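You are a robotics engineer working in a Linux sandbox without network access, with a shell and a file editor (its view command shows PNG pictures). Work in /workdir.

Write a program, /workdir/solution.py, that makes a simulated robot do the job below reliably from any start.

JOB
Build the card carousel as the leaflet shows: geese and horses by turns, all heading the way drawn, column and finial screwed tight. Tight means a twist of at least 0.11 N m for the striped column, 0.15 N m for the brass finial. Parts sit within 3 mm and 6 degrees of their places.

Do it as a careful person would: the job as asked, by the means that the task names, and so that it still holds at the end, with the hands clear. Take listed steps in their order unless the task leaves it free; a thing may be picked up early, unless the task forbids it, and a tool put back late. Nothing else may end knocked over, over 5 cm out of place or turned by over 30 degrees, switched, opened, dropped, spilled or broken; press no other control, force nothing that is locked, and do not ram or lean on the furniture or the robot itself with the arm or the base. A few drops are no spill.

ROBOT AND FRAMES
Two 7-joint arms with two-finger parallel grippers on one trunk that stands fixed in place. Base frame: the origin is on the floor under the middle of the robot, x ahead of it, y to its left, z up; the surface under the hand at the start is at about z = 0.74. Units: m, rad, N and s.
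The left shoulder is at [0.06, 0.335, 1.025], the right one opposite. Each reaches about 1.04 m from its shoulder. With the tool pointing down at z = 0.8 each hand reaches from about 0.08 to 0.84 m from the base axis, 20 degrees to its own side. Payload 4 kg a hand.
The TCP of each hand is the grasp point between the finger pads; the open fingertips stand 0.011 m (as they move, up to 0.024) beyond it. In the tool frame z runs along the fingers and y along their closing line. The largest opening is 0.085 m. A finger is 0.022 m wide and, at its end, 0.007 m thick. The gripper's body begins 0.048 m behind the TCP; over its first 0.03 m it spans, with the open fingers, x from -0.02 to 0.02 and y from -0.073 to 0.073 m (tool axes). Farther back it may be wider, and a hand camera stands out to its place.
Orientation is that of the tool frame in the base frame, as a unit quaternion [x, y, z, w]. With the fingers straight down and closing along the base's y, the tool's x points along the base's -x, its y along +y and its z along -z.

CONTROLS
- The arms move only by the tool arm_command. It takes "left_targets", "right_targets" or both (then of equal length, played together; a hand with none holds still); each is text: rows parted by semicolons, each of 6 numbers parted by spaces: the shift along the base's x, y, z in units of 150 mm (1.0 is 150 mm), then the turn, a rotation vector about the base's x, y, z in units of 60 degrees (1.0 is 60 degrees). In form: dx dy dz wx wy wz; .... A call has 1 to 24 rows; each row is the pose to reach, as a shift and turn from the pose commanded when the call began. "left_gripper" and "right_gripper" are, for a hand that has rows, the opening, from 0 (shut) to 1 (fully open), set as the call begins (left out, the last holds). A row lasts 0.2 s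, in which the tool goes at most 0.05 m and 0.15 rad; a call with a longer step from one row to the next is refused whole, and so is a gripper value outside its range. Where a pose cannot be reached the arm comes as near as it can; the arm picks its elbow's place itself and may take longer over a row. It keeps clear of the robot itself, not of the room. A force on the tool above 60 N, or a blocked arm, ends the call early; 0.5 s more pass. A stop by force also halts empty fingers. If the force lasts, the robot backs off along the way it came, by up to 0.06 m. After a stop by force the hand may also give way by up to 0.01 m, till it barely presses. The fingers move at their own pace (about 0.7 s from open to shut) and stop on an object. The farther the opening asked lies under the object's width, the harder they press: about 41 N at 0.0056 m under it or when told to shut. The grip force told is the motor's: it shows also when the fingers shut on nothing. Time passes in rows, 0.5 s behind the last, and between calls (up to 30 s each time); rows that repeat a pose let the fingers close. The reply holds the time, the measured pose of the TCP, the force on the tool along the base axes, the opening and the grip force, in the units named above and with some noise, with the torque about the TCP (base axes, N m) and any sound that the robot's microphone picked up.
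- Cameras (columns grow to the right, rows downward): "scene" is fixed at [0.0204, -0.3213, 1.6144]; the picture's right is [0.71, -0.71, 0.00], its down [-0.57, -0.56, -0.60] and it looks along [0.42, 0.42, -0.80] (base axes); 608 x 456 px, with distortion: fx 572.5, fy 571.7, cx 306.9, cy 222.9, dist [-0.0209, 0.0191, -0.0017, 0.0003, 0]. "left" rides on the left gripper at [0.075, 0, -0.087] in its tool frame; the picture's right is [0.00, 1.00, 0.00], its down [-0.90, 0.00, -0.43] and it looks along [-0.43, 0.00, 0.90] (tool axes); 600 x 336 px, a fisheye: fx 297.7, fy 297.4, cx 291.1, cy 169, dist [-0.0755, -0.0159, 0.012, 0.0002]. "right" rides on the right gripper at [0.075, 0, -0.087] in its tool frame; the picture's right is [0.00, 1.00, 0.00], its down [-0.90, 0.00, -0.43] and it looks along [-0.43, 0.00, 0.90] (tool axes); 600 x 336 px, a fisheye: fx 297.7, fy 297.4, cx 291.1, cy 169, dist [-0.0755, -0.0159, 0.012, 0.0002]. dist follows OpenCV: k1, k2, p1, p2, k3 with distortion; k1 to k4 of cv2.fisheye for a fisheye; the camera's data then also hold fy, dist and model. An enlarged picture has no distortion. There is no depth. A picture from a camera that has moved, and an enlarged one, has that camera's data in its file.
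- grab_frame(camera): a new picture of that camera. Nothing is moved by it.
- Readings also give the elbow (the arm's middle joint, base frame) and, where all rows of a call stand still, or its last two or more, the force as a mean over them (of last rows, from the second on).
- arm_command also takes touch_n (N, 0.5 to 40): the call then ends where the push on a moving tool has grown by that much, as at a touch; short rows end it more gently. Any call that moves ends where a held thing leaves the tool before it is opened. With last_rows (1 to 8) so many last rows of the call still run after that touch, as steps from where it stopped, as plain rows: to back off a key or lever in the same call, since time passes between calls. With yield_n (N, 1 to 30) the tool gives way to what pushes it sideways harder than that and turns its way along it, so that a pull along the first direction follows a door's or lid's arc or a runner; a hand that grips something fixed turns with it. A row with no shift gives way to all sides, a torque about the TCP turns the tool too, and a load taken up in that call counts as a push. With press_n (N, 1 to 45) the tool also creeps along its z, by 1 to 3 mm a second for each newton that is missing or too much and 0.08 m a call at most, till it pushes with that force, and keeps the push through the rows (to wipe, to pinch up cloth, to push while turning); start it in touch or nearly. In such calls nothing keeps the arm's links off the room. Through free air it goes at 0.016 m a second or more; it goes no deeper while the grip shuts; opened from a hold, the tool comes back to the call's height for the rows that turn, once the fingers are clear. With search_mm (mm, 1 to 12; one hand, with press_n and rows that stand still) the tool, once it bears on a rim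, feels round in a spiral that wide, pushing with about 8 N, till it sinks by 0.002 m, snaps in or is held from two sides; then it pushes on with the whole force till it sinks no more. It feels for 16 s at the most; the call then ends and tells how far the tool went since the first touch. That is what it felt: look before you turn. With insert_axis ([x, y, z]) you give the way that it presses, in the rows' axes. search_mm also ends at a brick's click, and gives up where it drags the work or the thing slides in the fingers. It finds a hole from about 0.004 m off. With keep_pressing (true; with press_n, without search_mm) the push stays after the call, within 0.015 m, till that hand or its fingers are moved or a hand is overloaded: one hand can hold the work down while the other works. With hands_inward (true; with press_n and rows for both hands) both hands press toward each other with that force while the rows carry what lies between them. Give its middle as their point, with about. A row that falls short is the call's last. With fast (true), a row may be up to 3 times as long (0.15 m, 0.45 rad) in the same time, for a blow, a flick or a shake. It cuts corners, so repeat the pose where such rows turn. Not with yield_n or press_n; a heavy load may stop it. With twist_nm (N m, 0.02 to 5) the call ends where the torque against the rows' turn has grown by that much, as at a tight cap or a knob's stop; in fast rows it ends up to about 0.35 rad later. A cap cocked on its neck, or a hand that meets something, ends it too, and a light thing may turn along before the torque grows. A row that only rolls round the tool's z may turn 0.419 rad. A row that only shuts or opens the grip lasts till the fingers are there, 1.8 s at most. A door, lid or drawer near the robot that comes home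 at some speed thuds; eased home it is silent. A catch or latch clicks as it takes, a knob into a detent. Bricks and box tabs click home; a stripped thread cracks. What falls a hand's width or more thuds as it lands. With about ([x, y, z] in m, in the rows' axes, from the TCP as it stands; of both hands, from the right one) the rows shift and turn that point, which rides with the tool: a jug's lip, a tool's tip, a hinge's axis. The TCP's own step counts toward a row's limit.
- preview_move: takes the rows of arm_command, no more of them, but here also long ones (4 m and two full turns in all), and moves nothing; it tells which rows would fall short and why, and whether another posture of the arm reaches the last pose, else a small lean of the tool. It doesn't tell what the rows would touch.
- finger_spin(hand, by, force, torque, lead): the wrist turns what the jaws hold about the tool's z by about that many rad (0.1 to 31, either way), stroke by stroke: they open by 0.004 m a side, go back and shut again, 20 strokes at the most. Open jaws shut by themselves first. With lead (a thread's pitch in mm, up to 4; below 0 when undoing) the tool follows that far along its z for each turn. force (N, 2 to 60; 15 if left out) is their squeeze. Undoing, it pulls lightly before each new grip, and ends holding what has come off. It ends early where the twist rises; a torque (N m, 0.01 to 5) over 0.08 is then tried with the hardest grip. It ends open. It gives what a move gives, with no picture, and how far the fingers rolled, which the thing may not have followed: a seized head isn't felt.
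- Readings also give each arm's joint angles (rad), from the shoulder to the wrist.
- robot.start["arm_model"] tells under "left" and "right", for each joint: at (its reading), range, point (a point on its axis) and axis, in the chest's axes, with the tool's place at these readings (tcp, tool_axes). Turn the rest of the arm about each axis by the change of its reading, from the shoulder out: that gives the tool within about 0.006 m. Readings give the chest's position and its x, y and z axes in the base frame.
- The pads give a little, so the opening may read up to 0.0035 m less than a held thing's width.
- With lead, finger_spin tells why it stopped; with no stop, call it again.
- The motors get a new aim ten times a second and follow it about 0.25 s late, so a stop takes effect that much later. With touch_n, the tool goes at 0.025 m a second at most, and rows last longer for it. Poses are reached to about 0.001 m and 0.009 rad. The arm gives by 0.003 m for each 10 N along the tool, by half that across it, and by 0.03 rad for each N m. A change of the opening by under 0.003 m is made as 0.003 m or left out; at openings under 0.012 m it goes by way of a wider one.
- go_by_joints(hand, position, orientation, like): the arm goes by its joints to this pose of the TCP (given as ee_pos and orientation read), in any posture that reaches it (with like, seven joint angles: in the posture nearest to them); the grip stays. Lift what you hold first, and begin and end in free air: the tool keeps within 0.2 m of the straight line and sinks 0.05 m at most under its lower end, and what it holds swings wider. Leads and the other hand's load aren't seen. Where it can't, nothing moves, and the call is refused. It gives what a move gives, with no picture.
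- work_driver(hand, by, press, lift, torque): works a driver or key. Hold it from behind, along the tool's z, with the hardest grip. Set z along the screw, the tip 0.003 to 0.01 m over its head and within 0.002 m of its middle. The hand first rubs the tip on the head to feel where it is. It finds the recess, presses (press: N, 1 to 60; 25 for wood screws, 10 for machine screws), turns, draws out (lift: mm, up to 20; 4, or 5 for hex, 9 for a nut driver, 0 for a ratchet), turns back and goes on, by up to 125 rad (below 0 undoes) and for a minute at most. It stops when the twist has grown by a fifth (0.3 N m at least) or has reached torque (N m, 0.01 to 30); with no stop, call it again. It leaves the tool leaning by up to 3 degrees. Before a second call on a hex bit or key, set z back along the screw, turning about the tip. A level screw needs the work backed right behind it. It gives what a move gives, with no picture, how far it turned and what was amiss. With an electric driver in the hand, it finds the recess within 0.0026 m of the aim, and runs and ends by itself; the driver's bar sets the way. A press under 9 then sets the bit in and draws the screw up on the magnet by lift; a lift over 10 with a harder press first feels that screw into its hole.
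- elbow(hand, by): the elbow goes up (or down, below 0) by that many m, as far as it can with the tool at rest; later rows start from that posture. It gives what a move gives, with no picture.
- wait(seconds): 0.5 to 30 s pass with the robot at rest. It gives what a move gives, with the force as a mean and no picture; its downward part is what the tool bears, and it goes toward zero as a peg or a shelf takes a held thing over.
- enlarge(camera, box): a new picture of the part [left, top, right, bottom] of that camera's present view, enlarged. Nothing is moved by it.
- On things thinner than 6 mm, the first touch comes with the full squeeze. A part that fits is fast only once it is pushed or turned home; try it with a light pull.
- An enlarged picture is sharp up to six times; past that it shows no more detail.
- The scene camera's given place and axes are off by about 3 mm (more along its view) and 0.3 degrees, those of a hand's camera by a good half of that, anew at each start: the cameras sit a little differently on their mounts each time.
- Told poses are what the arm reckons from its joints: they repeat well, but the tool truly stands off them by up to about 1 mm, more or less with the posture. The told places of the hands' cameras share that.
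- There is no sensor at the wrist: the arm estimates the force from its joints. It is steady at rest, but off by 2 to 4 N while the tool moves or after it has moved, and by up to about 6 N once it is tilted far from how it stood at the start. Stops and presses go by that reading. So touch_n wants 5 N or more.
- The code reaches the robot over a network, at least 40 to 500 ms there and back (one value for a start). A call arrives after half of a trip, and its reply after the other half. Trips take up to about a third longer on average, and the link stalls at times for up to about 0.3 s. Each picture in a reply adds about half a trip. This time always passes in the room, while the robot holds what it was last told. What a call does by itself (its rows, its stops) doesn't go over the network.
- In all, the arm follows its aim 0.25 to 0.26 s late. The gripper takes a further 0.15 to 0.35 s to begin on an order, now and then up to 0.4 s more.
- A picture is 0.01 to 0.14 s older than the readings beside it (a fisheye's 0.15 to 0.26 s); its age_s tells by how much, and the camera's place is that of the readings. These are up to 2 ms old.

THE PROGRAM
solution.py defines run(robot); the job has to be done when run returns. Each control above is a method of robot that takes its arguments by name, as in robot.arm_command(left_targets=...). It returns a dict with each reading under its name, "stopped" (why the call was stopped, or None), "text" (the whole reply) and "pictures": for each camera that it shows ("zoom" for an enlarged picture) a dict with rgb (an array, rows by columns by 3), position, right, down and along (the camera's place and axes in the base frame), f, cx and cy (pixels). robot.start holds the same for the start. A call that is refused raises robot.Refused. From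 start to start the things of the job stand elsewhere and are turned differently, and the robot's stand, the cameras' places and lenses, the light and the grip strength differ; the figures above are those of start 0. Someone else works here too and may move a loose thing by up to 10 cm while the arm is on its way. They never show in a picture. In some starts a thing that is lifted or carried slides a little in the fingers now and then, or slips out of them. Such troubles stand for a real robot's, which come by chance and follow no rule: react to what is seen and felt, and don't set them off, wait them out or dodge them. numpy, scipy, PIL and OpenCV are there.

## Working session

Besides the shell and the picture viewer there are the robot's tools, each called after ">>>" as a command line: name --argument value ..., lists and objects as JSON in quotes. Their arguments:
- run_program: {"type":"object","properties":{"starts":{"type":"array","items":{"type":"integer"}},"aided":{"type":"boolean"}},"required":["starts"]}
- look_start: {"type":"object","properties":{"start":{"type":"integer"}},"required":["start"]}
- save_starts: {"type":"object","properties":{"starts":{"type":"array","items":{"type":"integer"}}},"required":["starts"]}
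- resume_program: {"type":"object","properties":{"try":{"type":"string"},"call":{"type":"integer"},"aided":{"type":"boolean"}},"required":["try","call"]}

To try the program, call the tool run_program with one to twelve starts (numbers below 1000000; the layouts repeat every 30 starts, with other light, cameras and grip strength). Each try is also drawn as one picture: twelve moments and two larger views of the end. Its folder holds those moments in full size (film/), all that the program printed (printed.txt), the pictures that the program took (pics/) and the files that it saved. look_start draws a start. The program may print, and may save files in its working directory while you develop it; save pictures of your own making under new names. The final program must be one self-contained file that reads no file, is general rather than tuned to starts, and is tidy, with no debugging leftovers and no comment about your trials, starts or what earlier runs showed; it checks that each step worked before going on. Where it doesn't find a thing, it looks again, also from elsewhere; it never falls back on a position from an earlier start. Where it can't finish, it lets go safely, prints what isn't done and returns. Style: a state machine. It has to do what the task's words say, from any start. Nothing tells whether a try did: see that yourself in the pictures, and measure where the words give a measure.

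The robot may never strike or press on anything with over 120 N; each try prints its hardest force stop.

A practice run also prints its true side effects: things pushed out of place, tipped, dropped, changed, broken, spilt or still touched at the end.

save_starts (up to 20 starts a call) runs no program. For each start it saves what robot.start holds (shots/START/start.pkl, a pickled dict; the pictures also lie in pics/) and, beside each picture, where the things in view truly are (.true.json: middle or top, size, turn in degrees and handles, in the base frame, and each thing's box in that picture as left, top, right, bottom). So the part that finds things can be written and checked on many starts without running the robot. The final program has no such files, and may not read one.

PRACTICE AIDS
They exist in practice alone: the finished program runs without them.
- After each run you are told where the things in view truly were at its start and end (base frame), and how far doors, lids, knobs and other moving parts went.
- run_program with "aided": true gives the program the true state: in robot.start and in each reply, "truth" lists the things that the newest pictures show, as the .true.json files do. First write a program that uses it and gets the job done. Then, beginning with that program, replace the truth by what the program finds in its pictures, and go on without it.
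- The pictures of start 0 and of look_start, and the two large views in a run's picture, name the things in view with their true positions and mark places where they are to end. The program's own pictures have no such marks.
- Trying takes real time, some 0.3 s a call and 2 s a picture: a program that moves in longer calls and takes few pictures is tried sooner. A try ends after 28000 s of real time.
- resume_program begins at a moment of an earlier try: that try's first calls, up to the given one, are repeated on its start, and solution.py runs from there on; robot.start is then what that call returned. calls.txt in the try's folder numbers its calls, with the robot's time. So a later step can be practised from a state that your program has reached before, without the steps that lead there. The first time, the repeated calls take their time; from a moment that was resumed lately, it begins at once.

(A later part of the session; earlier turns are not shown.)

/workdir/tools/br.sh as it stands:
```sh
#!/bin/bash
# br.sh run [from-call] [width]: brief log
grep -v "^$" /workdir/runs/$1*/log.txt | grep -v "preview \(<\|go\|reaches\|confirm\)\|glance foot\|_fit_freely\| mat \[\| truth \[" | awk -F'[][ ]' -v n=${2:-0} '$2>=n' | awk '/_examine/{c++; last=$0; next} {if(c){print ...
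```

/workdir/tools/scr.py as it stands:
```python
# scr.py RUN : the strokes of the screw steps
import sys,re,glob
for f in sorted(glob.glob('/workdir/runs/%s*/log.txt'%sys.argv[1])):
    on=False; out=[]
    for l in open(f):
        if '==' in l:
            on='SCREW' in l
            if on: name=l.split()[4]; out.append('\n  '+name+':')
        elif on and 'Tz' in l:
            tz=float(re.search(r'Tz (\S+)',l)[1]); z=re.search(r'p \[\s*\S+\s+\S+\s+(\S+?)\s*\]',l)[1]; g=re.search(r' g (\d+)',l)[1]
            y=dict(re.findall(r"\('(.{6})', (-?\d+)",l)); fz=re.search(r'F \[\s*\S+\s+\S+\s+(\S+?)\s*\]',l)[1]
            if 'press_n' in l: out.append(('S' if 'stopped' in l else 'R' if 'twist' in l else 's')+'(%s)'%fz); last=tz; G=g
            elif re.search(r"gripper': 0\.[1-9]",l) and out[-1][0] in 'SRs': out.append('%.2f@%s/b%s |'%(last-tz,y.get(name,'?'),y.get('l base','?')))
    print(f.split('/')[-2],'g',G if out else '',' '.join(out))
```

>>> run_program --starts '[130,131,132,133,137,138]' --aided true

```text
start 130: the program ran to its end; ended at 1474 s after 928 calls; force stops 0; side effects: none; picture: runs/065_start130/film.png
truly, at the start (base frame, m): carousel base middle [0.563, -0.078, 0.78], turned -94.0 degrees; plastic washer middle [0.407, 0.067, 0.759], turned -94.0 degrees; carousel deck middle [0.444, 0.185, 0.762], turned -94.0 degrees; carousel goose middle [0.528, -0.231, 0.801], turned -94.0 degrees; carousel horse middle [0.524, -0.306, 0.801], turned -94.0 degrees; carousel goose middle [0.599, -0.386, 0.801], turned -94.0 degrees; carousel horse middle [0.608, -0.236, 0.801], turned -94.0 degrees; carousel goose middle [0.604, -0.311, 0.801], turned -94.0 degrees; carousel horse middle [0.519, -0.381, 0.801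], turned -94.0 degrees; striped canopy middle [0.607, 0.185, 0.773], turned -94.0 degrees; pennant flag middle [0.413, -0.322, 0.777], turned -94.0 degrees; striped column middle [0.685, 0.015, 0.764], turned 9.0 degrees; brass finial middle [0.407, -0.255, 0.762], turned -73.0 degrees; carousel project board middle [0.508, -0.075, 0.751], turned -94.0 degrees
truly, at the end (base frame, m): carousel base middle [0.562, -0.074, 0.78], turned -130.0 degrees; carousel deck middle [0.563, -0.074, 0.786], turned 142.0 degrees; carousel goose middle [0.594, -0.033, 0.824], turned 142.0 degrees; carousel horse middle [0.614, -0.081, 0.824], turned 82.0 degrees; carousel goose middle [0.582, -0.122, 0.824], turned 22.0 degrees; carousel horse middle [0.531, -0.115, 0.824], turned -38.0 degrees; carousel goose middle [0.511, -0.067, 0.824], turned -97.0 degrees; carousel horse middle [0.543, -0.026, 0.824], turned -158.0 degrees; striped canopy middle [0.562, -0.074, 0.896], turned -58.0 degrees; pennant flag middle [0.561, -0.087, 0.962], turned -93.0 degrees; striped column middle [0.562, -0.074, 0.865], turned -93.0 degrees; brass finial middle [0.562, -0.074, 0.933], turned -140.0 degrees; tree layer middle [0.626, -0.665, 0.799], turned -90.0 degrees; battery light bar middle [0.579, -0.665, 0.757], turned -90.0 degrees; scalloped mount middle [0.674, -0.665, 0.799], turned -90.0 degrees; grass layer middle [0.725, -0.665, 0.799], turned -90.0 degrees
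MOUNT: the right arm did not get through: stopped in row 7 (right hand): the held thing left the tool; the commanded pose is now the measured one
The carousel is built.

start 131: the program ran to its end; ended at 1903 s after 1127 calls; force stops 0; side effects: none; picture: runs/065_start131/film.png
truly, at the start (base frame, m): carousel base middle [0.498, -0.065, 0.78], turned -92.0 degrees; plastic washer middle [0.336, 0.075, 0.759], turned -92.0 degrees; carousel deck middle [0.337, 0.212, 0.762], turned 113.0 degrees; carousel goose middle [0.468, -0.219, 0.801], turned -92.0 degrees; carousel horse middle [0.466, -0.294, 0.801], turned -92.0 degrees; carousel goose middle [0.544, -0.371, 0.801], turned -92.0 degrees; carousel horse middle [0.548, -0.221, 0.801], turned -92.0 degrees; carousel goose middle [0.546, -0.296, 0.801], turned -92.0 degrees; carousel horse middle [0.464, -0.369, 0.801], turned -92.0 degrees; striped canopy middle [0.563, 0.209, 0.773], turned -176.0 degrees; pennant flag middle [0.356, -0.313, 0.777], turned -92.0 degrees; striped column middle [0.701, 0.05, 0.755], turned 164.0 degrees; brass finial middle [0.326, -0.181, 0.762], turned 40.0 degrees; carousel project board middle [0.443, -0.063, 0.751], turned -92.0 degrees; tree layer middle [0.576, -0.615, 0.799], turned -90.0 degrees; carousel leaflet middle [0.813, -0.083, 0.873], turned -94.0 degrees
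truly, at the end (base frame, m): carousel base middle [0.498, -0.063, 0.78], turned -127.0 degrees; carousel deck middle [0.499, -0.064, 0.786], turned 59.0 degrees; carousel goose middle [0.453, -0.089, 0.824], turned -61.0 degrees; carousel horse middle [0.454, -0.038, 0.824], turned -122.0 degrees; carousel goose middle [0.543, -0.091, 0.824], turned 59.0 degrees; carousel horse middle [0.544, -0.038, 0.824], turned 119.0 degrees; carousel goose middle [0.499, -0.012, 0.824], turned 179.0 degrees; carousel horse middle [0.498, -0.116, 0.824], turned -1.0 degrees; striped canopy middle [0.498, -0.063, 0.896], turned -150.0 degrees; pennant flag middle [0.498, -0.077, 0.962], turned -92.0 degrees; striped column middle [0.498, -0.063, 0.865], turned -88.0 degrees; brass finial middle [0.498, -0.063, 0.933], turned 45.0 degrees; tree layer middle [0.576, -0.615, 0.799], turned -90.0 degrees; battery light bar middle [0.529, -0.615, 0.757], turned -90.0 degrees; scalloped mount middle [0.624, -0.615, 0.799], turned -90.0 degrees; grass layer middle [0.675, -0.615, 0.799], turned -90.0 degrees
The carousel is built.

start 132: the program ran to its end; ended at 1544 s after 981 calls; force stops 0; side effects: none; picture: runs/065_start132/film.png
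truly, at the start (base frame, m): carousel base middle [0.542, 0.017, 0.78], turned -90.0 degrees; plastic washer middle [0.378, 0.152, 0.759], turned -90.0 degrees; carousel deck middle [0.356, 0.289, 0.762], turned -73.0 degrees; carousel goose middle [0.517, -0.138, 0.801], turned -90.0 degrees; carousel horse middle [0.517, -0.213, 0.801], turned -90.0 degrees; carousel goose middle [0.597, -0.288, 0.801], turned -90.0 degrees; carousel horse middle [0.597, -0.139, 0.801], turned -90.0 degrees; carousel goose middle [0.597, -0.213, 0.801], turned -90.0 degrees; carousel horse middle [0.517, -0.288, 0.801], turned -90.0 degrees; striped canopy middle [0.57, 0.282, 0.773], turned -90.0 degrees; pennant flag middle [0.407, -0.236, 0.777], turned -90.0 degrees; striped column middle [0.703, 0.125, 0.755], turned 152.0 degrees; brass finial middle [0.355, -0.06, 0.762], turned 179.0 degrees; carousel project board middle [0.487, 0.017, 0.751], turned -90.0 degrees; tree layer middle [0.626, -0.565, 0.799], turned -90.0 degrees; battery light bar middle [0.579, -0.565, 0.757], turned -90.0 degrees
truly, at the end (base frame, m): carousel base middle [0.541, 0.014, 0.78], turned -164.0 degrees; carousel deck middle [0.541, 0.015, 0.786], turned -131.0 degrees; carousel goose middle [0.492, -0.002, 0.824], turned -71.0 degrees; carousel horse middle [0.53, -0.036, 0.824], turned -11.0 degrees; carousel horse middle [0.501, 0.049, 0.824], turned -131.0 degrees; carousel goose middle [0.55, 0.066, 0.824], turned 169.0 degrees; carousel horse middle [0.59, 0.032, 0.824], turned 109.0 degrees; striped canopy middle [0.541, 0.014, 0.896], turned -47.0 degrees; pennant flag middle [0.54, 0.001, 0.962], turned -90.0 degrees; striped column middle [0.541, 0.014, 0.865], turned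 14.0 degrees; brass finial middle [0.541, 0.014, 0.933], turned -24.0 degrees; tree layer middle [0.626, -0.565, 0.799], turned -90.0 degrees; battery light bar middle [0.579, -0.565, 0.757], turned -90.0 degrees; scalloped mount middle [0.674, -0.565, 0.799], turned -90.0 degrees; grass layer middle [0.725, -0.565, 0.799], turned -90.0 degrees; light box case middle [0.65, -0.77, 0.802], turned -90.0 degrees
The carousel is built.

start 133: the program ran to its end; ended at 1245 s after 821 calls; force stops 0; side effects: none; picture: runs/065_start133/film.png
truly, at the start (base frame, m): carousel base middle [0.467, -0.12, 0.78], turned -90.0 degrees; plastic washer middle [0.302, 0.016, 0.759], turned -90.0 degrees; carousel deck middle [0.289, 0.139, 0.762], turned -161.0 degrees; carousel goose middle [0.441, -0.274, 0.801], turned -90.0 degrees; carousel horse middle [0.441, -0.35, 0.801], turned -90.0 degrees; carousel goose middle [0.521, -0.425, 0.801], turned -90.0 degrees; carousel horse middle [0.521, -0.275, 0.801], turned -90.0 degrees; carousel goose middle [0.521, -0.35, 0.801], turned -90.0 degrees; carousel horse middle [0.441, -0.425, 0.801], turned -90.0 degrees; striped canopy middle [0.495, 0.145, 0.773], turned -90.0 degrees; pennant flag middle [0.331, -0.372, 0.777], turned -90.0 degrees; striped column middle [0.507, 0.015, 0.814], turned -90.0 degrees; brass finial middle [0.325, -0.162, 0.762], turned 128.0 degrees; carousel project board middle [0.412, -0.119, 0.751], turned -90.0 degrees; scalloped mount middle [0.574, -0.665, 0.799], turned -90.0 degrees; tree layer middle [0.526, -0.665, 0.799], turned -90.0 degrees
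truly, at the end (base frame, m): carousel base middle [0.468, -0.117, 0.78], turned -101.0 degrees; carousel deck middle [0.468, -0.117, 0.786], turned -83.0 degrees; carousel goose middle [0.489, -0.069, 0.824], turned 157.0 degrees; carousel horse middle [0.448, -0.165, 0.824], turned -23.0 degrees; carousel goose middle [0.5, -0.159, 0.824], turned 35.0 degrees; carousel horse middle [0.52, -0.111, 0.824], turned 98.0 degrees; carousel goose middle [0.417, -0.124, 0.824], turned -83.0 degrees; carousel horse middle [0.437, -0.076, 0.824], turned -144.0 degrees; striped canopy middle [0.467, -0.117, 0.896], turned -151.0 degrees; pennant flag middle [0.468, -0.13, 0.962], turned -90.0 degrees; striped column middle [0.468, -0.117, 0.865], turned -56.0 degrees; brass finial middle [0.468, -0.117, 0.933], turned -131.0 degrees; tree layer middle [0.526, -0.665, 0.799], turned -90.0 degrees; battery light bar middle [0.479, -0.665, 0.757], turned -90.0 degrees; scalloped mount middle [0.574, -0.665, 0.799], turned -90.0 degrees; grass layer middle [0.625, -0.665, 0.799], turned -90.0 degrees
The carousel is built.

start 137: the program ran to its end; ended at 1430 s after 884 calls; force stops 0; side effects: none; picture: runs/065_start137/film.png
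truly, at the start (base frame, m): carousel base middle [0.453, -0.088, 0.78], turned -88.0 degrees; plastic washer middle [0.283, 0.042, 0.759], turned -88.0 degrees; carousel deck middle [0.26, 0.177, 0.762], turned -142.0 degrees; carousel goose middle [0.433, -0.243, 0.801], turned -88.0 degrees; carousel horse middle [0.436, -0.319, 0.801], turned -88.0 degrees; carousel goose middle [0.518, -0.39, 0.801], turned -88.0 degrees; carousel horse middle [0.513, -0.241, 0.801], turned -88.0 degrees; carousel goose middle [0.516, -0.316, 0.801], turned -88.0 degrees; carousel horse middle [0.438, -0.393, 0.801], turned -88.0 degrees; striped canopy middle [0.488, 0.207, 0.773], turned 129.0 degrees; pennant flag middle [0.327, -0.345, 0.777], turned -88.0 degrees; striped column middle [0.644, -0.033, 0.755], turned 148.0 degrees; brass finial middle [0.29, -0.174, 0.762], turned 77.0 degrees; carousel project board middle [0.398, -0.089, 0.751], turned -88.0 degrees; tree layer middle [0.526, -0.665, 0.799], turned -90.0 degrees; scalloped mount middle [0.573, -0.665, 0.799], turned -90.0 degrees
truly, at the end (base frame, m): carousel base middle [0.451, -0.085, 0.78], turned -126.0 degrees; carousel deck middle [0.451, -0.085, 0.786], turned -3.0 degrees; carousel goose middle [0.405, -0.109, 0.824], turned -63.0 degrees; carousel horse middle [0.407, -0.057, 0.824], turned -123.0 degrees; carousel goose middle [0.453, -0.033, 0.824], turned 177.0 degrees; carousel horse middle [0.497, -0.061, 0.824], turned 118.0 degrees; carousel goose middle [0.494, -0.114, 0.824], turned 58.0 degrees; carousel horse middle [0.448, -0.137, 0.824], turned -3.0 degrees; striped canopy middle [0.451, -0.085, 0.896], turned 24.0 degrees; pennant flag middle [0.452, -0.098, 0.962],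 turned -88.0 degrees; striped column middle [0.451, -0.085, 0.865], turned 4.0 degrees; brass finial middle [0.451, -0.085, 0.933], turned 34.0 degrees; tree layer middle [0.526, -0.665, 0.799], turned -90.0 degrees; battery light bar middle [0.479, -0.665, 0.757], turned -90.0 degrees; scalloped mount middle [0.573, -0.665, 0.799], turned -90.0 degrees; grass layer middle [0.624, -0.665, 0.799], turned -90.0 degrees
The carousel is built.

start 138: the program ran to its end; ended at 1597 s after 925 calls; force stops 0; side effects: none; picture: runs/065_start138/film.png
truly, at the start (base frame, m): carousel base middle [0.431, 0.073, 0.78], turned -90.0 degrees; plastic washer middle [0.267, 0.208, 0.759], turned -90.0 degrees; carousel deck middle [0.304, 0.356, 0.762], turned -7.0 degrees; carousel goose middle [0.406, -0.082, 0.801], turned -90.0 degrees; carousel horse middle [0.406, -0.158, 0.801], turned -90.0 degrees; carousel goose middle [0.486, -0.233, 0.801], turned -90.0 degrees; carousel horse middle [0.486, -0.083, 0.801], turned -90.0 degrees; carousel goose middle [0.486, -0.158, 0.801], turned -90.0 degrees; carousel horse middle [0.406, -0.233, 0.801], turned -90.0 degrees; striped canopy middle [0.483, 0.334, 0.773], turned -90.0 degrees; pennant flag middle [0.296, -0.18, 0.777], turned -90.0 degrees; striped column middle [0.559, 0.221, 0.762], turned 97.0 degrees; brass finial middle [0.361, -0.041, 0.762], turned -140.0 degrees; carousel leaflet middle [0.701, 0.072, 0.873], turned -90.0 degrees; carousel project board middle [0.376, 0.073, 0.751], turned -90.0 degrees; scalloped mount middle [0.573, -0.515, 0.799], turned -90.0 degrees
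truly, at the end (base frame, m): carousel base middle [0.43, 0.073, 0.78], turned -96.0 degrees; carousel deck middle [0.431, 0.073, 0.786], turned -4.0 degrees; carousel goose middle [0.384, 0.051, 0.824], turned -64.0 degrees; carousel horse middle [0.477, 0.096, 0.824], turned 116.0 degrees; carousel goose middle [0.435, 0.125, 0.824], turned 176.0 degrees; carousel horse middle [0.428, 0.021, 0.824], turned -4.0 degrees; carousel goose middle [0.474, 0.044, 0.824], turned 56.0 degrees; carousel horse middle [0.388, 0.102, 0.824], turned -124.0 degrees; striped canopy middle [0.43, 0.073, 0.896], turned -47.0 degrees; pennant flag middle [0.43, 0.061, 0.962], turned -91.0 degrees; striped column middle [0.43, 0.073, 0.865], turned 91.0 degrees; brass finial middle [0.43, 0.073, 0.933], turned -93.0 degrees; tree layer middle [0.526, -0.515, 0.799], turned -90.0 degrees; battery light bar middle [0.479, -0.515, 0.757], turned -90.0 degrees; scalloped mount middle [0.573, -0.515, 0.799], turned -90.0 degrees; light box case middle [0.55, -0.72, 0.802], turned -90.0 degrees
The carousel is built.
```

```bash
cd /workdir; python tools/scr.py 065 | cut -c1-420; grep -c JOINTS runs/065*/log.txt; grep -h JOINTS runs/065*/log.txt | cut -c1-120 | head -20; for s in 130 131 132 133 137 138; do echo $s $(grep -c "== MOUNT" runs/065_start$s/log.txt) $(sed -n '/== LOOK_OVER/,$p' runs/065_start$s/log.txt | grep -o "sup 0...\|rot.*" | awk 'NR<=2||/sup/{printf "%s ", $0}' | sed 's/sup //g'); done
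```

```text
065_start130 g 36 
  column: R(5.2) 0.00@116/b-93 | R(2.9) -0.12@-73/b-94 | R(5.4) 0.08@99/b-94 | R(3.7) 0.05@-89/b-94 | R(4.) 0.02@83/b-94 | R(4.) 0.15@-44/b-94 | S(0.1) s(4.7) 0.56@-59/b-96 | S(-0.8) s(4.1) R(3.7) 0.45@-83/b-121 | 
  finial: R(3.4) 0.02@162/b-129 | R(2.3) 0.03@-26/b-129 | R(4.9) 0.03@146/b-129 | R(4.4) -0.02@-42/b-129 | R(3.7) 0.04@132/b-129 | R(3.9) 0.02@-49/b-129 | R(5.9) 0.02@-101/b-129 | S(-0.7) s(4.) S(-0.4) s(3.6) 0.13@-132/b-129 | S(-1.1) s(4.7) R(2.9) 0.16@-139/b-130 |
065_start131 g 35 
  column: R(5.1) 0.03@119/b-92 | R(2.1) 0.05@-69/b-92 | R(5.1) 0.02@103/b-92 | R(5.8) 0.01@-85/b-92 | R(4.4) -0.08@87/b-92 | R(3.6) 0.14@-40/b-92 | S(0.2) s(4.5) 0.51@-57/b-96 | S(0.) s(5.2) R(3.3) 0.31@-80/b-119 | 
  finial: R(3.3) 0.03@-44/b-127 | R(1.2) 0.08@128/b-127 | R(4.8) 0.03@-61/b-127 | R(5.1) 0.02@111/b-127 | R(3.5) 0.02@-76/b-127 | R(3.8) -0.01@100/b-127 | R(2.2) 0.14@52/b-127 | S(-1.7) s(5.1) S(-0.7) s(4.5) 0.20@46/b-127 |
065_start132 g 28 
  column: R(3.4) 0.09@-100/b-97 | R(4.1) -0.12@72/b-105 | R(5.1) -0.05@-116/b-115 | R(4.) -0.12@56/b-129 | R(4.3) -0.03@-131/b-147 | R(3.1) -0.22@139/b-146 | R(4.2) 0.02@112/b-146 | R(5.1) 0.03@85/b-146 | R(3.3) 0.08@58/b-146 | S(0.2) s(4.1) 0.11@44/b-146 | S(0.2) s(3.7) -0.05@32/b-146 | S(0.4) s(3.1) R(4.2) 0.35@19/b-159 | 
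  finial: R(5.1) 0.03@-129/b-163 | S(0.7) s(4.6) R(4.5) -0.09@42/b-163 | R(4.1) -0.04@-147/b-163 | R(4.1) -0.16@25/b-163 | R(2.8) 0.08@-161/b-163 | R(3.9) 0.03@26/b-163 | S(0.8) s(4.1) 0.14@-15/b-163 | S(0.9) s(3.9) S(1.5) s(4.1) 0.29@-24/b-164 |
065_start133 g 27 
  column: R(4.1) 0.04@126/b-90 | R(3.5) 0.02@-62/b-90 | R(5.1) 0.12@110/b-90 | R(3.3) -0.03@-78/b-90 | R(3.6) 0.01@93/b-91 | S(0.4) s(4.) R(5.1) 0.14@-33/b-91 | S(-0.6) s(5.5) S(-1.) s(5.) 0.42@-54/b-99 | 
  finial: R(3.4) 0.05@120/b-101 | R(4.) 0.06@-68/b-101 | R(2.6) -0.06@104/b-101 | R(1.8) -0.21@-84/b-101 | S(-0.4) s(3.6) R(2.9) -0.07@90/b-101 | R(4.3) 0.00@-86/b-101 | S(2.8) s(4.1) R(4.9) 0.03@-118/b-101 | S(0.1) s(5.) R(4.5) 0.27@-131/b-101 |
065_start137 g 37 
  column: R(3.6) 0.01@-145/b-88 | R(1.8) 0.04@27/b-88 | R(4.6) 0.01@-161/b-88 | R(3.3) -0.02@11/b-88 | R(3.8) -0.14@-177/b-88 | R(4.1) 0.13@54/b-88 | S(0.2) s(3.8) 0.48@38/b-93 | S(0.2) s(6.2) R(4.5) 0.44@13/b-117 | 
  finial: R(3.) 0.01@-50/b-125 | R(5.2) 0.04@123/b-125 | R(5.2) 0.02@-65/b-125 | R(4.8) 0.00@107/b-125 | R(5.) 0.01@-81/b-125 | R(3.3) 0.03@102/b-125 | R(3.2) 0.13@53/b-125 | S(0.4) s(4.) R(3.2) 0.24@40/b-125 | S(-1.4) s(4.3) 0.26@34/b-126 |
065_start138 g 30 
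  column: R(4.2) 0.01@-91/b-90 | R(4.4) 0.02@81/b-90 | R(3.1) 0.00@-107/b-90 | R(4.8) 0.02@66/b-90 | R(3.6) 0.01@-122/b-90 | R(2.5) 0.15@110/b-90 | S(-1.) s(3.4) 0.36@97/b-90 | S(-1.6) s(5.1) R(4.4) 0.50@94/b-93 | 
  finial: R(4.9) 0.01@-178/b-96 | R(3.3) 0.02@-7/b-96 | R(4.9) 0.01@166/b-96 | R(2.9) 0.02@-21/b-96 | R(2.9) 0.01@155/b-96 | R(3.6) 0.03@-19/b-96 | S(-0.9) s(4.4) 0.05@-70/b-96 | S(-0.2) s(1.8) S(-1.2) s(2.8) 0.15@-92/b-96 |
runs/065_start130/log.txt:2
runs/065_start131/log.txt:2
runs/065_start132/log.txt:2
runs/065_start133/log.txt:0
runs/065_start137/log.txt:2
runs/065_start138/log.txt:3
[22 39s]       JOINTS right go_by_joints [-0.64, 0.22, -0.02, 1.6, 0.0, 1.33, 0.8]
[636 1454s]       JOINTS right go_by_joints [-0.67, 0.22, -0.05, 1.6, 0.01, 1.33, 0.79]
[22 45s]       JOINTS right go_by_joints [-0.66, 0.21, -0.04, 1.6, 0.01, 1.32, 0.79]
[330 739s]       JOINTS right go_by_joints [-0.65, 0.22, -0.04, 1.6, 0.01, 1.33, 0.79]
[22 42s]       JOINTS right go_by_joints [-0.64, 0.22, -0.01, 1.6, -0.0, 1.33, 0.8]
[356 715s]       JOINTS left go_by_joints [-0.63, 0.21, -0.01, 1.6, 0.0, 1.32, 0.8]
[263 563s]       JOINTS right arm_command [-0.39, 0.62, -0.78, 2.12, -0.24, 0.12, -2.06]
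[264 565s]       JOINTS right arm_command [-0.39, 0.62, -0.78, 2.12, -0.24, 0.12, -2.06]
[80 167s]       JOINTS right go_by_joints [-0.66, 0.22, -0.04, 1.6, 0.01, 1.33, 0.79]
[249 559s]       JOINTS right go_by_joints [-0.67, 0.22, -0.05, 1.6, 0.01, 1.33, 0.79]
[456 1045s]       JOINTS left go_by_joints [-0.67, 0.22, -0.05, 1.6, 0.01, 1.33, 0.79]
130 13 0.45 rot [ 0. 0. -1.4] 0.88 0.78 0.00 0.00 0.19 0.36 0.87 0.78 0.27 0.29 0.73 0.01 0.01 0.00 0.81
131 13 0.52 rot [ 0. 0. -0.5] 0.00 0.00 0.00 0.92 0.88 0.59 0.01 0.07 0.35 0.29 0.66 0.27 0.22 0.00 0.76 0.88
132 12 0.40 rot [ 0. 0. -1.3] 0.70 0.00 0.00 0.00 0.82 0.87 0.19 0.21 0.00 0.75 0.07 0.07 0.65 0.79
133 12 0.43 rot [ 0. 0. -1.7] 0.86 0.61 0.00 0.00 0.05 0.80 0.19 0.16 0.92 0.74 0.09 0.04 0.00 0.66
137 12 0.50 rot [ 0. 0. -0.8] 0.62 0.00 0.00 0.00 0.91 0.86 0.04 0.19 0.38 0.41 0.37 0.81 0.21 0.07 0.00 0.77 0.81
138 12 0.47 rot [ 0. 0. -0.8] 0.96 0.00 0.00 0.00 0.94 0.83 0.90 0.04 0.04 0.69 0.21 0.21 0.00 0.84
```

```bash
cd /workdir && bash tools/br.sh 065_start132 0 230 | awk '/== MOUNT column/{p=1} /== CHECK column/{p=0} p' | sed "s/'twist_nm'/tw/; s/'press_n': 4.0//; s/: the [a-z ]*;.*\[(/ [(/" | cut -c1-190 | tail -62
```

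```text
[158] == MOUNT column 2 t=322 previews 93
[160] f040_column_locate_carousel sup 0.76 p [542.8 16.1 773. ] loc [-0. -0.5 0. ] rot [0. 0. 0.3] 
[161] f041_column_measure_mouth sup 0.89 p [542.5 16.3 812. ] loc [-0. 0.3 0. ] rot [0. 0. -0.] 
[163] f042_column_measure_load sup 0.84 p [542.3 17. 833.9] loc [-0.2 1.6 -3.2] rot [-0.9 1.7 0. ] TRUE d[0. -1. 3.] tilt 1 yaw 87.0 (est lean 2.0 yaw 45)
[165] l {'touch_n': 9} p [542.5 12.5 912.9] F [1. 0.4 -1.2] Tz 0.26 w 30.1 g 28 
[167] l {'touch_n': 9} p [542.5 12.7 908.5] F [1.3 0.9 -1.1] Tz 0.35 w 30.1 g 28 
[169] l {'touch_n': 6} p [543.1 14.1 894.8] F [-0.3 3.3 3.5] Tz 0.31 w 30.1 g 28 
[170] l {'left': 0.494} p [543.1 14.1 894.7] F [1.4 0.1 0.2] Tz 0.31 w 41.6 g 0 
[171] == SCREW column 2 t=339 previews 97
[173] f043_column_last_look sup 0.78 p [543.4 16.2 803. ] loc [0.5 -0.7 0. ] rot [0. 0. 0.] TRUE d[-0. 1. 1.] tilt 0 yaw 87.0 (est lean 0.0 yaw 45)
[175] l {'touch_n': 10} p [543.4 15.4 893.6] F [0.8 0.6 -0.8] Tz 0.27 w 41.6 g 0 [('l base', -90.0), ('column', 87.0), ('finial', 179.0)]
[176] l {'left': 0.0} p [542.9 15.6 893.6] F [-0.5 2. -0.3] Tz 0.31 w 30.1 g 28 [('l base', -90.0), ('column', 87.0), ('finial', 179.0)]
[177] l {, tw: 0.35} p [546.5 15. 893.3] F [4.3 -1. 3.4] Tz 0.17 w 30.1 g 28 [('l base', -97.0), ('column', -100.0), ('finial', 179.0)]
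[178] l {'left': 0.494} p [546.8 14.9 893.2] F [0.4 0.7 0.1] Tz 0.08 w 41.6 g 0 [('l base', -97.0), ('column', -100.0), ('finial', 179.0)]
[181] l {'left': 0.0} p [544.8 15.8 894.7] F [2.9 -0.2 3.4] Tz 0.12 w 30.1 g 28 [('l base', -97.0), ('column', -100.0), ('finial', 179.0)]
[182] l {, tw: 0.35} p [542.3 17.3 893. ] F [-0.8 2.2 4.1] Tz 0.16 w 30.1 g 28 [('l base', -105.0), ('column', 72.0), ('finial', 179.0)]
[183] l {'left': 0.494} p [543.3 17.3 891.9] F [0.3 1.1 -0.5] Tz 0.28 w 41.6 g 0 [('l base', -105.0), ('column', 72.0), ('finial', 179.0)]
[186] l {'left': 0.0} p [543.8 16.4 894. ] F [-2. 1.9 1.1] Tz 0.20 w 29.5 g 28 [('l base', -105.0), ('column', 72.0), ('finial', 179.0)]
[187] l {, tw: 0.35} p [545.9 13.8 893.3] F [4.6 -0.4 5.1] Tz 0.13 w 29.5 g 28 [('l base', -115.0), ('column', -116.0), ('finial', 179.0)]
[188] l {'left': 0.494} p [546.3 13.4 893. ] F [1.6 0.3 -0.3] Tz 0.18 w 42.5 g 0 [('l base', -115.0), ('column', -116.0), ('finial', 179.0)]
[191] l {'left': 0.0} p [544.6 15.2 895.2] F [3.2 -1.2 3.4] Tz 0.26 w 30.1 g 28 [('l base', -115.0), ('column', -116.0), ('finial', 179.0)]
[192] l {, tw: 0.35} p [542.4 18.4 894.8] F [-1.4 3.9 4. ] Tz 0.22 w 30.1 g 27 [('l base', -129.0), ('column', 56.0), ('finial', 179.0)]
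[193] l {'left': 0.494} p [542.3 18.5 894.7] F [1.2 2. -0.2] Tz 0.34 w 41.6 g 0 [('l base', -129.0), ('column', 56.0), ('finial', 179.0)]
[196] l {'left': 0.0} p [542.6 17.4 894.8] F [-0.9 2.3 2.2] Tz 0.35 w 30.1 g 27 [('l base', -129.0), ('column', 57.0), ('finial', 179.0)]
[197] l {, tw: 0.35} p [545.4 13.5 894.1] F [4.3 -2.7 4.3] Tz 0.17 w 30.1 g 28 [('l base', -146.0), ('column', -131.0), ('finial', 179.0)]
[198] l {'left': 0.494} p [545.3 13. 893.9] F [0.6 0.1 -0.4] Tz 0.20 w 41.6 g 0 [('l base', -147.0), ('column', -131.0), ('finial', 179.0)]
[201] l {'left': 0.0} p [542.8 16.8 893.5] F [3.4 0.4 2.3] Tz 0.13 w 30.4 g 28 [('l base', -137.0), ('column', -93.0), ('finial', 179.0)]
[202] l {, tw: 0.35} p [540.8 16.6 887.5] F [-1.2 -0.4 3.1] Tz 0.03 w 30.1 g 28 [('l base', -146.0), ('column', 139.0), ('finial', 179.0)]
[203] l {'left': 0.494} p [541.7 16.5 886.2] F [-0.6 1.2 1. ] Tz 0.25 w 41.6 g 0 [('l base', -146.0), ('column', 139.0), ('finial', 179.0)]
[206] l {'left': 0.0} p [543.5 15.8 893.7] F [1. 0.3 -0.8] Tz 0.27 w 29.2 g 28 [('l base', -146.0), ('column', 139.0), ('finial', 179.0)]
[207] l {, tw: 0.25} p [544. 14.9 893.7] F [1.9 -0.3 4.2] Tz 0.31 w 29.2 g 28 [('l base', -146.0), ('column', 112.0), ('finial', 179.0)]
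[208] l {'left': 0.494} p [544. 14.8 893.6] F [0.4 1.6 0.2] Tz 0.29 w 42.5 g 0 [('l base', -146.0), ('column', 112.0), ('finial', 179.0)]
[211] l {'left': 0.0} p [543.4 16. 894.1] F [0.6 1.2 -0.1] Tz 0.26 w 29.5 g 28 [('l base', -146.0), ('column', 112.0), ('finial', 179.0)]
[212] l {, tw: 0.25} p [544.2 15.2 893.9] F [2.1 -1.7 5.1] Tz 0.25 w 29.5 g 28 [('l base', -146.0), ('column', 85.0), ('finial', 179.0)]
[213] l {'left': 0.494} p [544.2 15.2 893.9] F [0.8 0.1 0.8] Tz 0.22 w 42.5 g 0 [('l base', -146.0), ('column', 85.0), ('finial', 179.0)]
[216] l {'left': 0.0} p [543.3 16.1 893.7] F [0.2 0.8 0.8] Tz 0.17 w 30.1 g 28 [('l base', -146.0), ('column', 85.0), ('finial', 179.0)]
[217] l {, tw: 0.25} p [544.3 15.5 893.4] F [2.6 -0.1 3.3] Tz 0.23 w 30.1 g 28 [('l base', -146.0), ('column', 58.0), ('finial', 179.0)]
[218] l {'left': 0.494} p [543.4 16.1 891.1] F [0.7 2.2 0.3] Tz 0.15 w 41.6 g 0 [('l base', -146.0), ('column', 58.0), ('finial', 179.0)]
[221] l {'left': 0.0} p [543.4 16.5 894.2] F [0.9 0.3 0.5] Tz 0.26 w 30.1 g 28 [('l base', -146.0), ('column', 58.0), ('finial', 179.0)]
[222] l {, tw: 0.25} p [543.8 16.3 894.1] F [1.3 0.6 0.2] Tz -0.03 w 30.1 g 28 STOP row 5 (left hand) [('l base', -146.0), ('column', 52.0), ('fin
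[223] l {} p [543.9 15.9 893.9] F [0.4 0.1 4.1] Tz 0.46 w 30.1 g 28 [('l base', -146.0), ('column', 44.0), ('finial', 179.0)]
[224] l {'left': 0.494} p [544.1 16. 892. ] F [0.3 1.9 0. ] Tz 0.35 w 41.6 g 0 [('l base', -146.0), ('column', 44.0), ('finial', 179.0)]
[227] l {'left': 0.0} p [543.1 16.1 894. ] F [2.4 0.3 0.3] Tz 0.13 w 29.5 g 28 [('l base', -146.0), ('column', 44.0), ('finial', 179.0)]
[228] l {, tw: 0.25} p [543.5 16.1 894.1] F [1.1 -0.1 0.2] Tz 0.14 w 29.5 g 28 STOP row 4 (left hand) [('l base', -146.0), ('column', 39.0), ('fin
[229] l {} p [543.9 15.8 894. ] F [0.6 1.5 3.7] Tz 0.33 w 29.5 g 28 [('l base', -146.0), ('column', 32.0), ('finial', 179.0)]
[230] l {'left': 0.494} p [543.8 15.8 891.8] F [0.9 1.8 0. ] Tz 0.38 w 42.8 g 0 [('l base', -146.0), ('column', 32.0), ('finial', 179.0)]
[233] l {'left': 0.0} p [543.2 16.2 894.3] F [0.6 1.1 0.5] Tz 0.27 w 29.5 g 28 [('l base', -146.0), ('column', 32.0), ('finial', 179.0)]
[234] l {, tw: 0.25} p [543.6 16.2 894.3] F [0.8 1.1 0.4] Tz 0.11 w 29.5 g 28 STOP row 3 (left hand) [('l base', -148.0), ('column', 31.0), ('fini
[235] l {} p [544.1 16.4 893.8] F [0.6 0.4 3.1] Tz 0.71 w 30.1 g 28 [('l base', -152.0), ('column', 26.0), ('finial', 179.0)]
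[236] l {, tw: 0.25} p [543.1 16.3 893.4] F [1.2 1.3 4.2] Tz 0.76 w 29.5 g 28 [('l base', -159.0), ('column', 19.0), ('finial', 179.0)]
[237] l {'left': 0.494} p [543. 16.3 893.4] F [1.5 0.9 0. ] Tz 0.41 w 42.5 g 0 [('l base', -159.0), ('column', 19.0), ('finial', 179.0)]
[238] l {'left': 0.0} p [543. 16.3 893.5] F [1.3 0.9 0.4] Tz 0.44 w 29.5 g 28 [('l base', -159.0), ('column', 19.0), ('finial', 179.0)]
[240] l {'left': 0.494} p [543.1 16.5 891.5] F [0.9 0.9 1.3] Tz 0.19 w 42.5 g 0 [('l base', -163.0), ('column', 14.0), ('finial', 179.0)]
```

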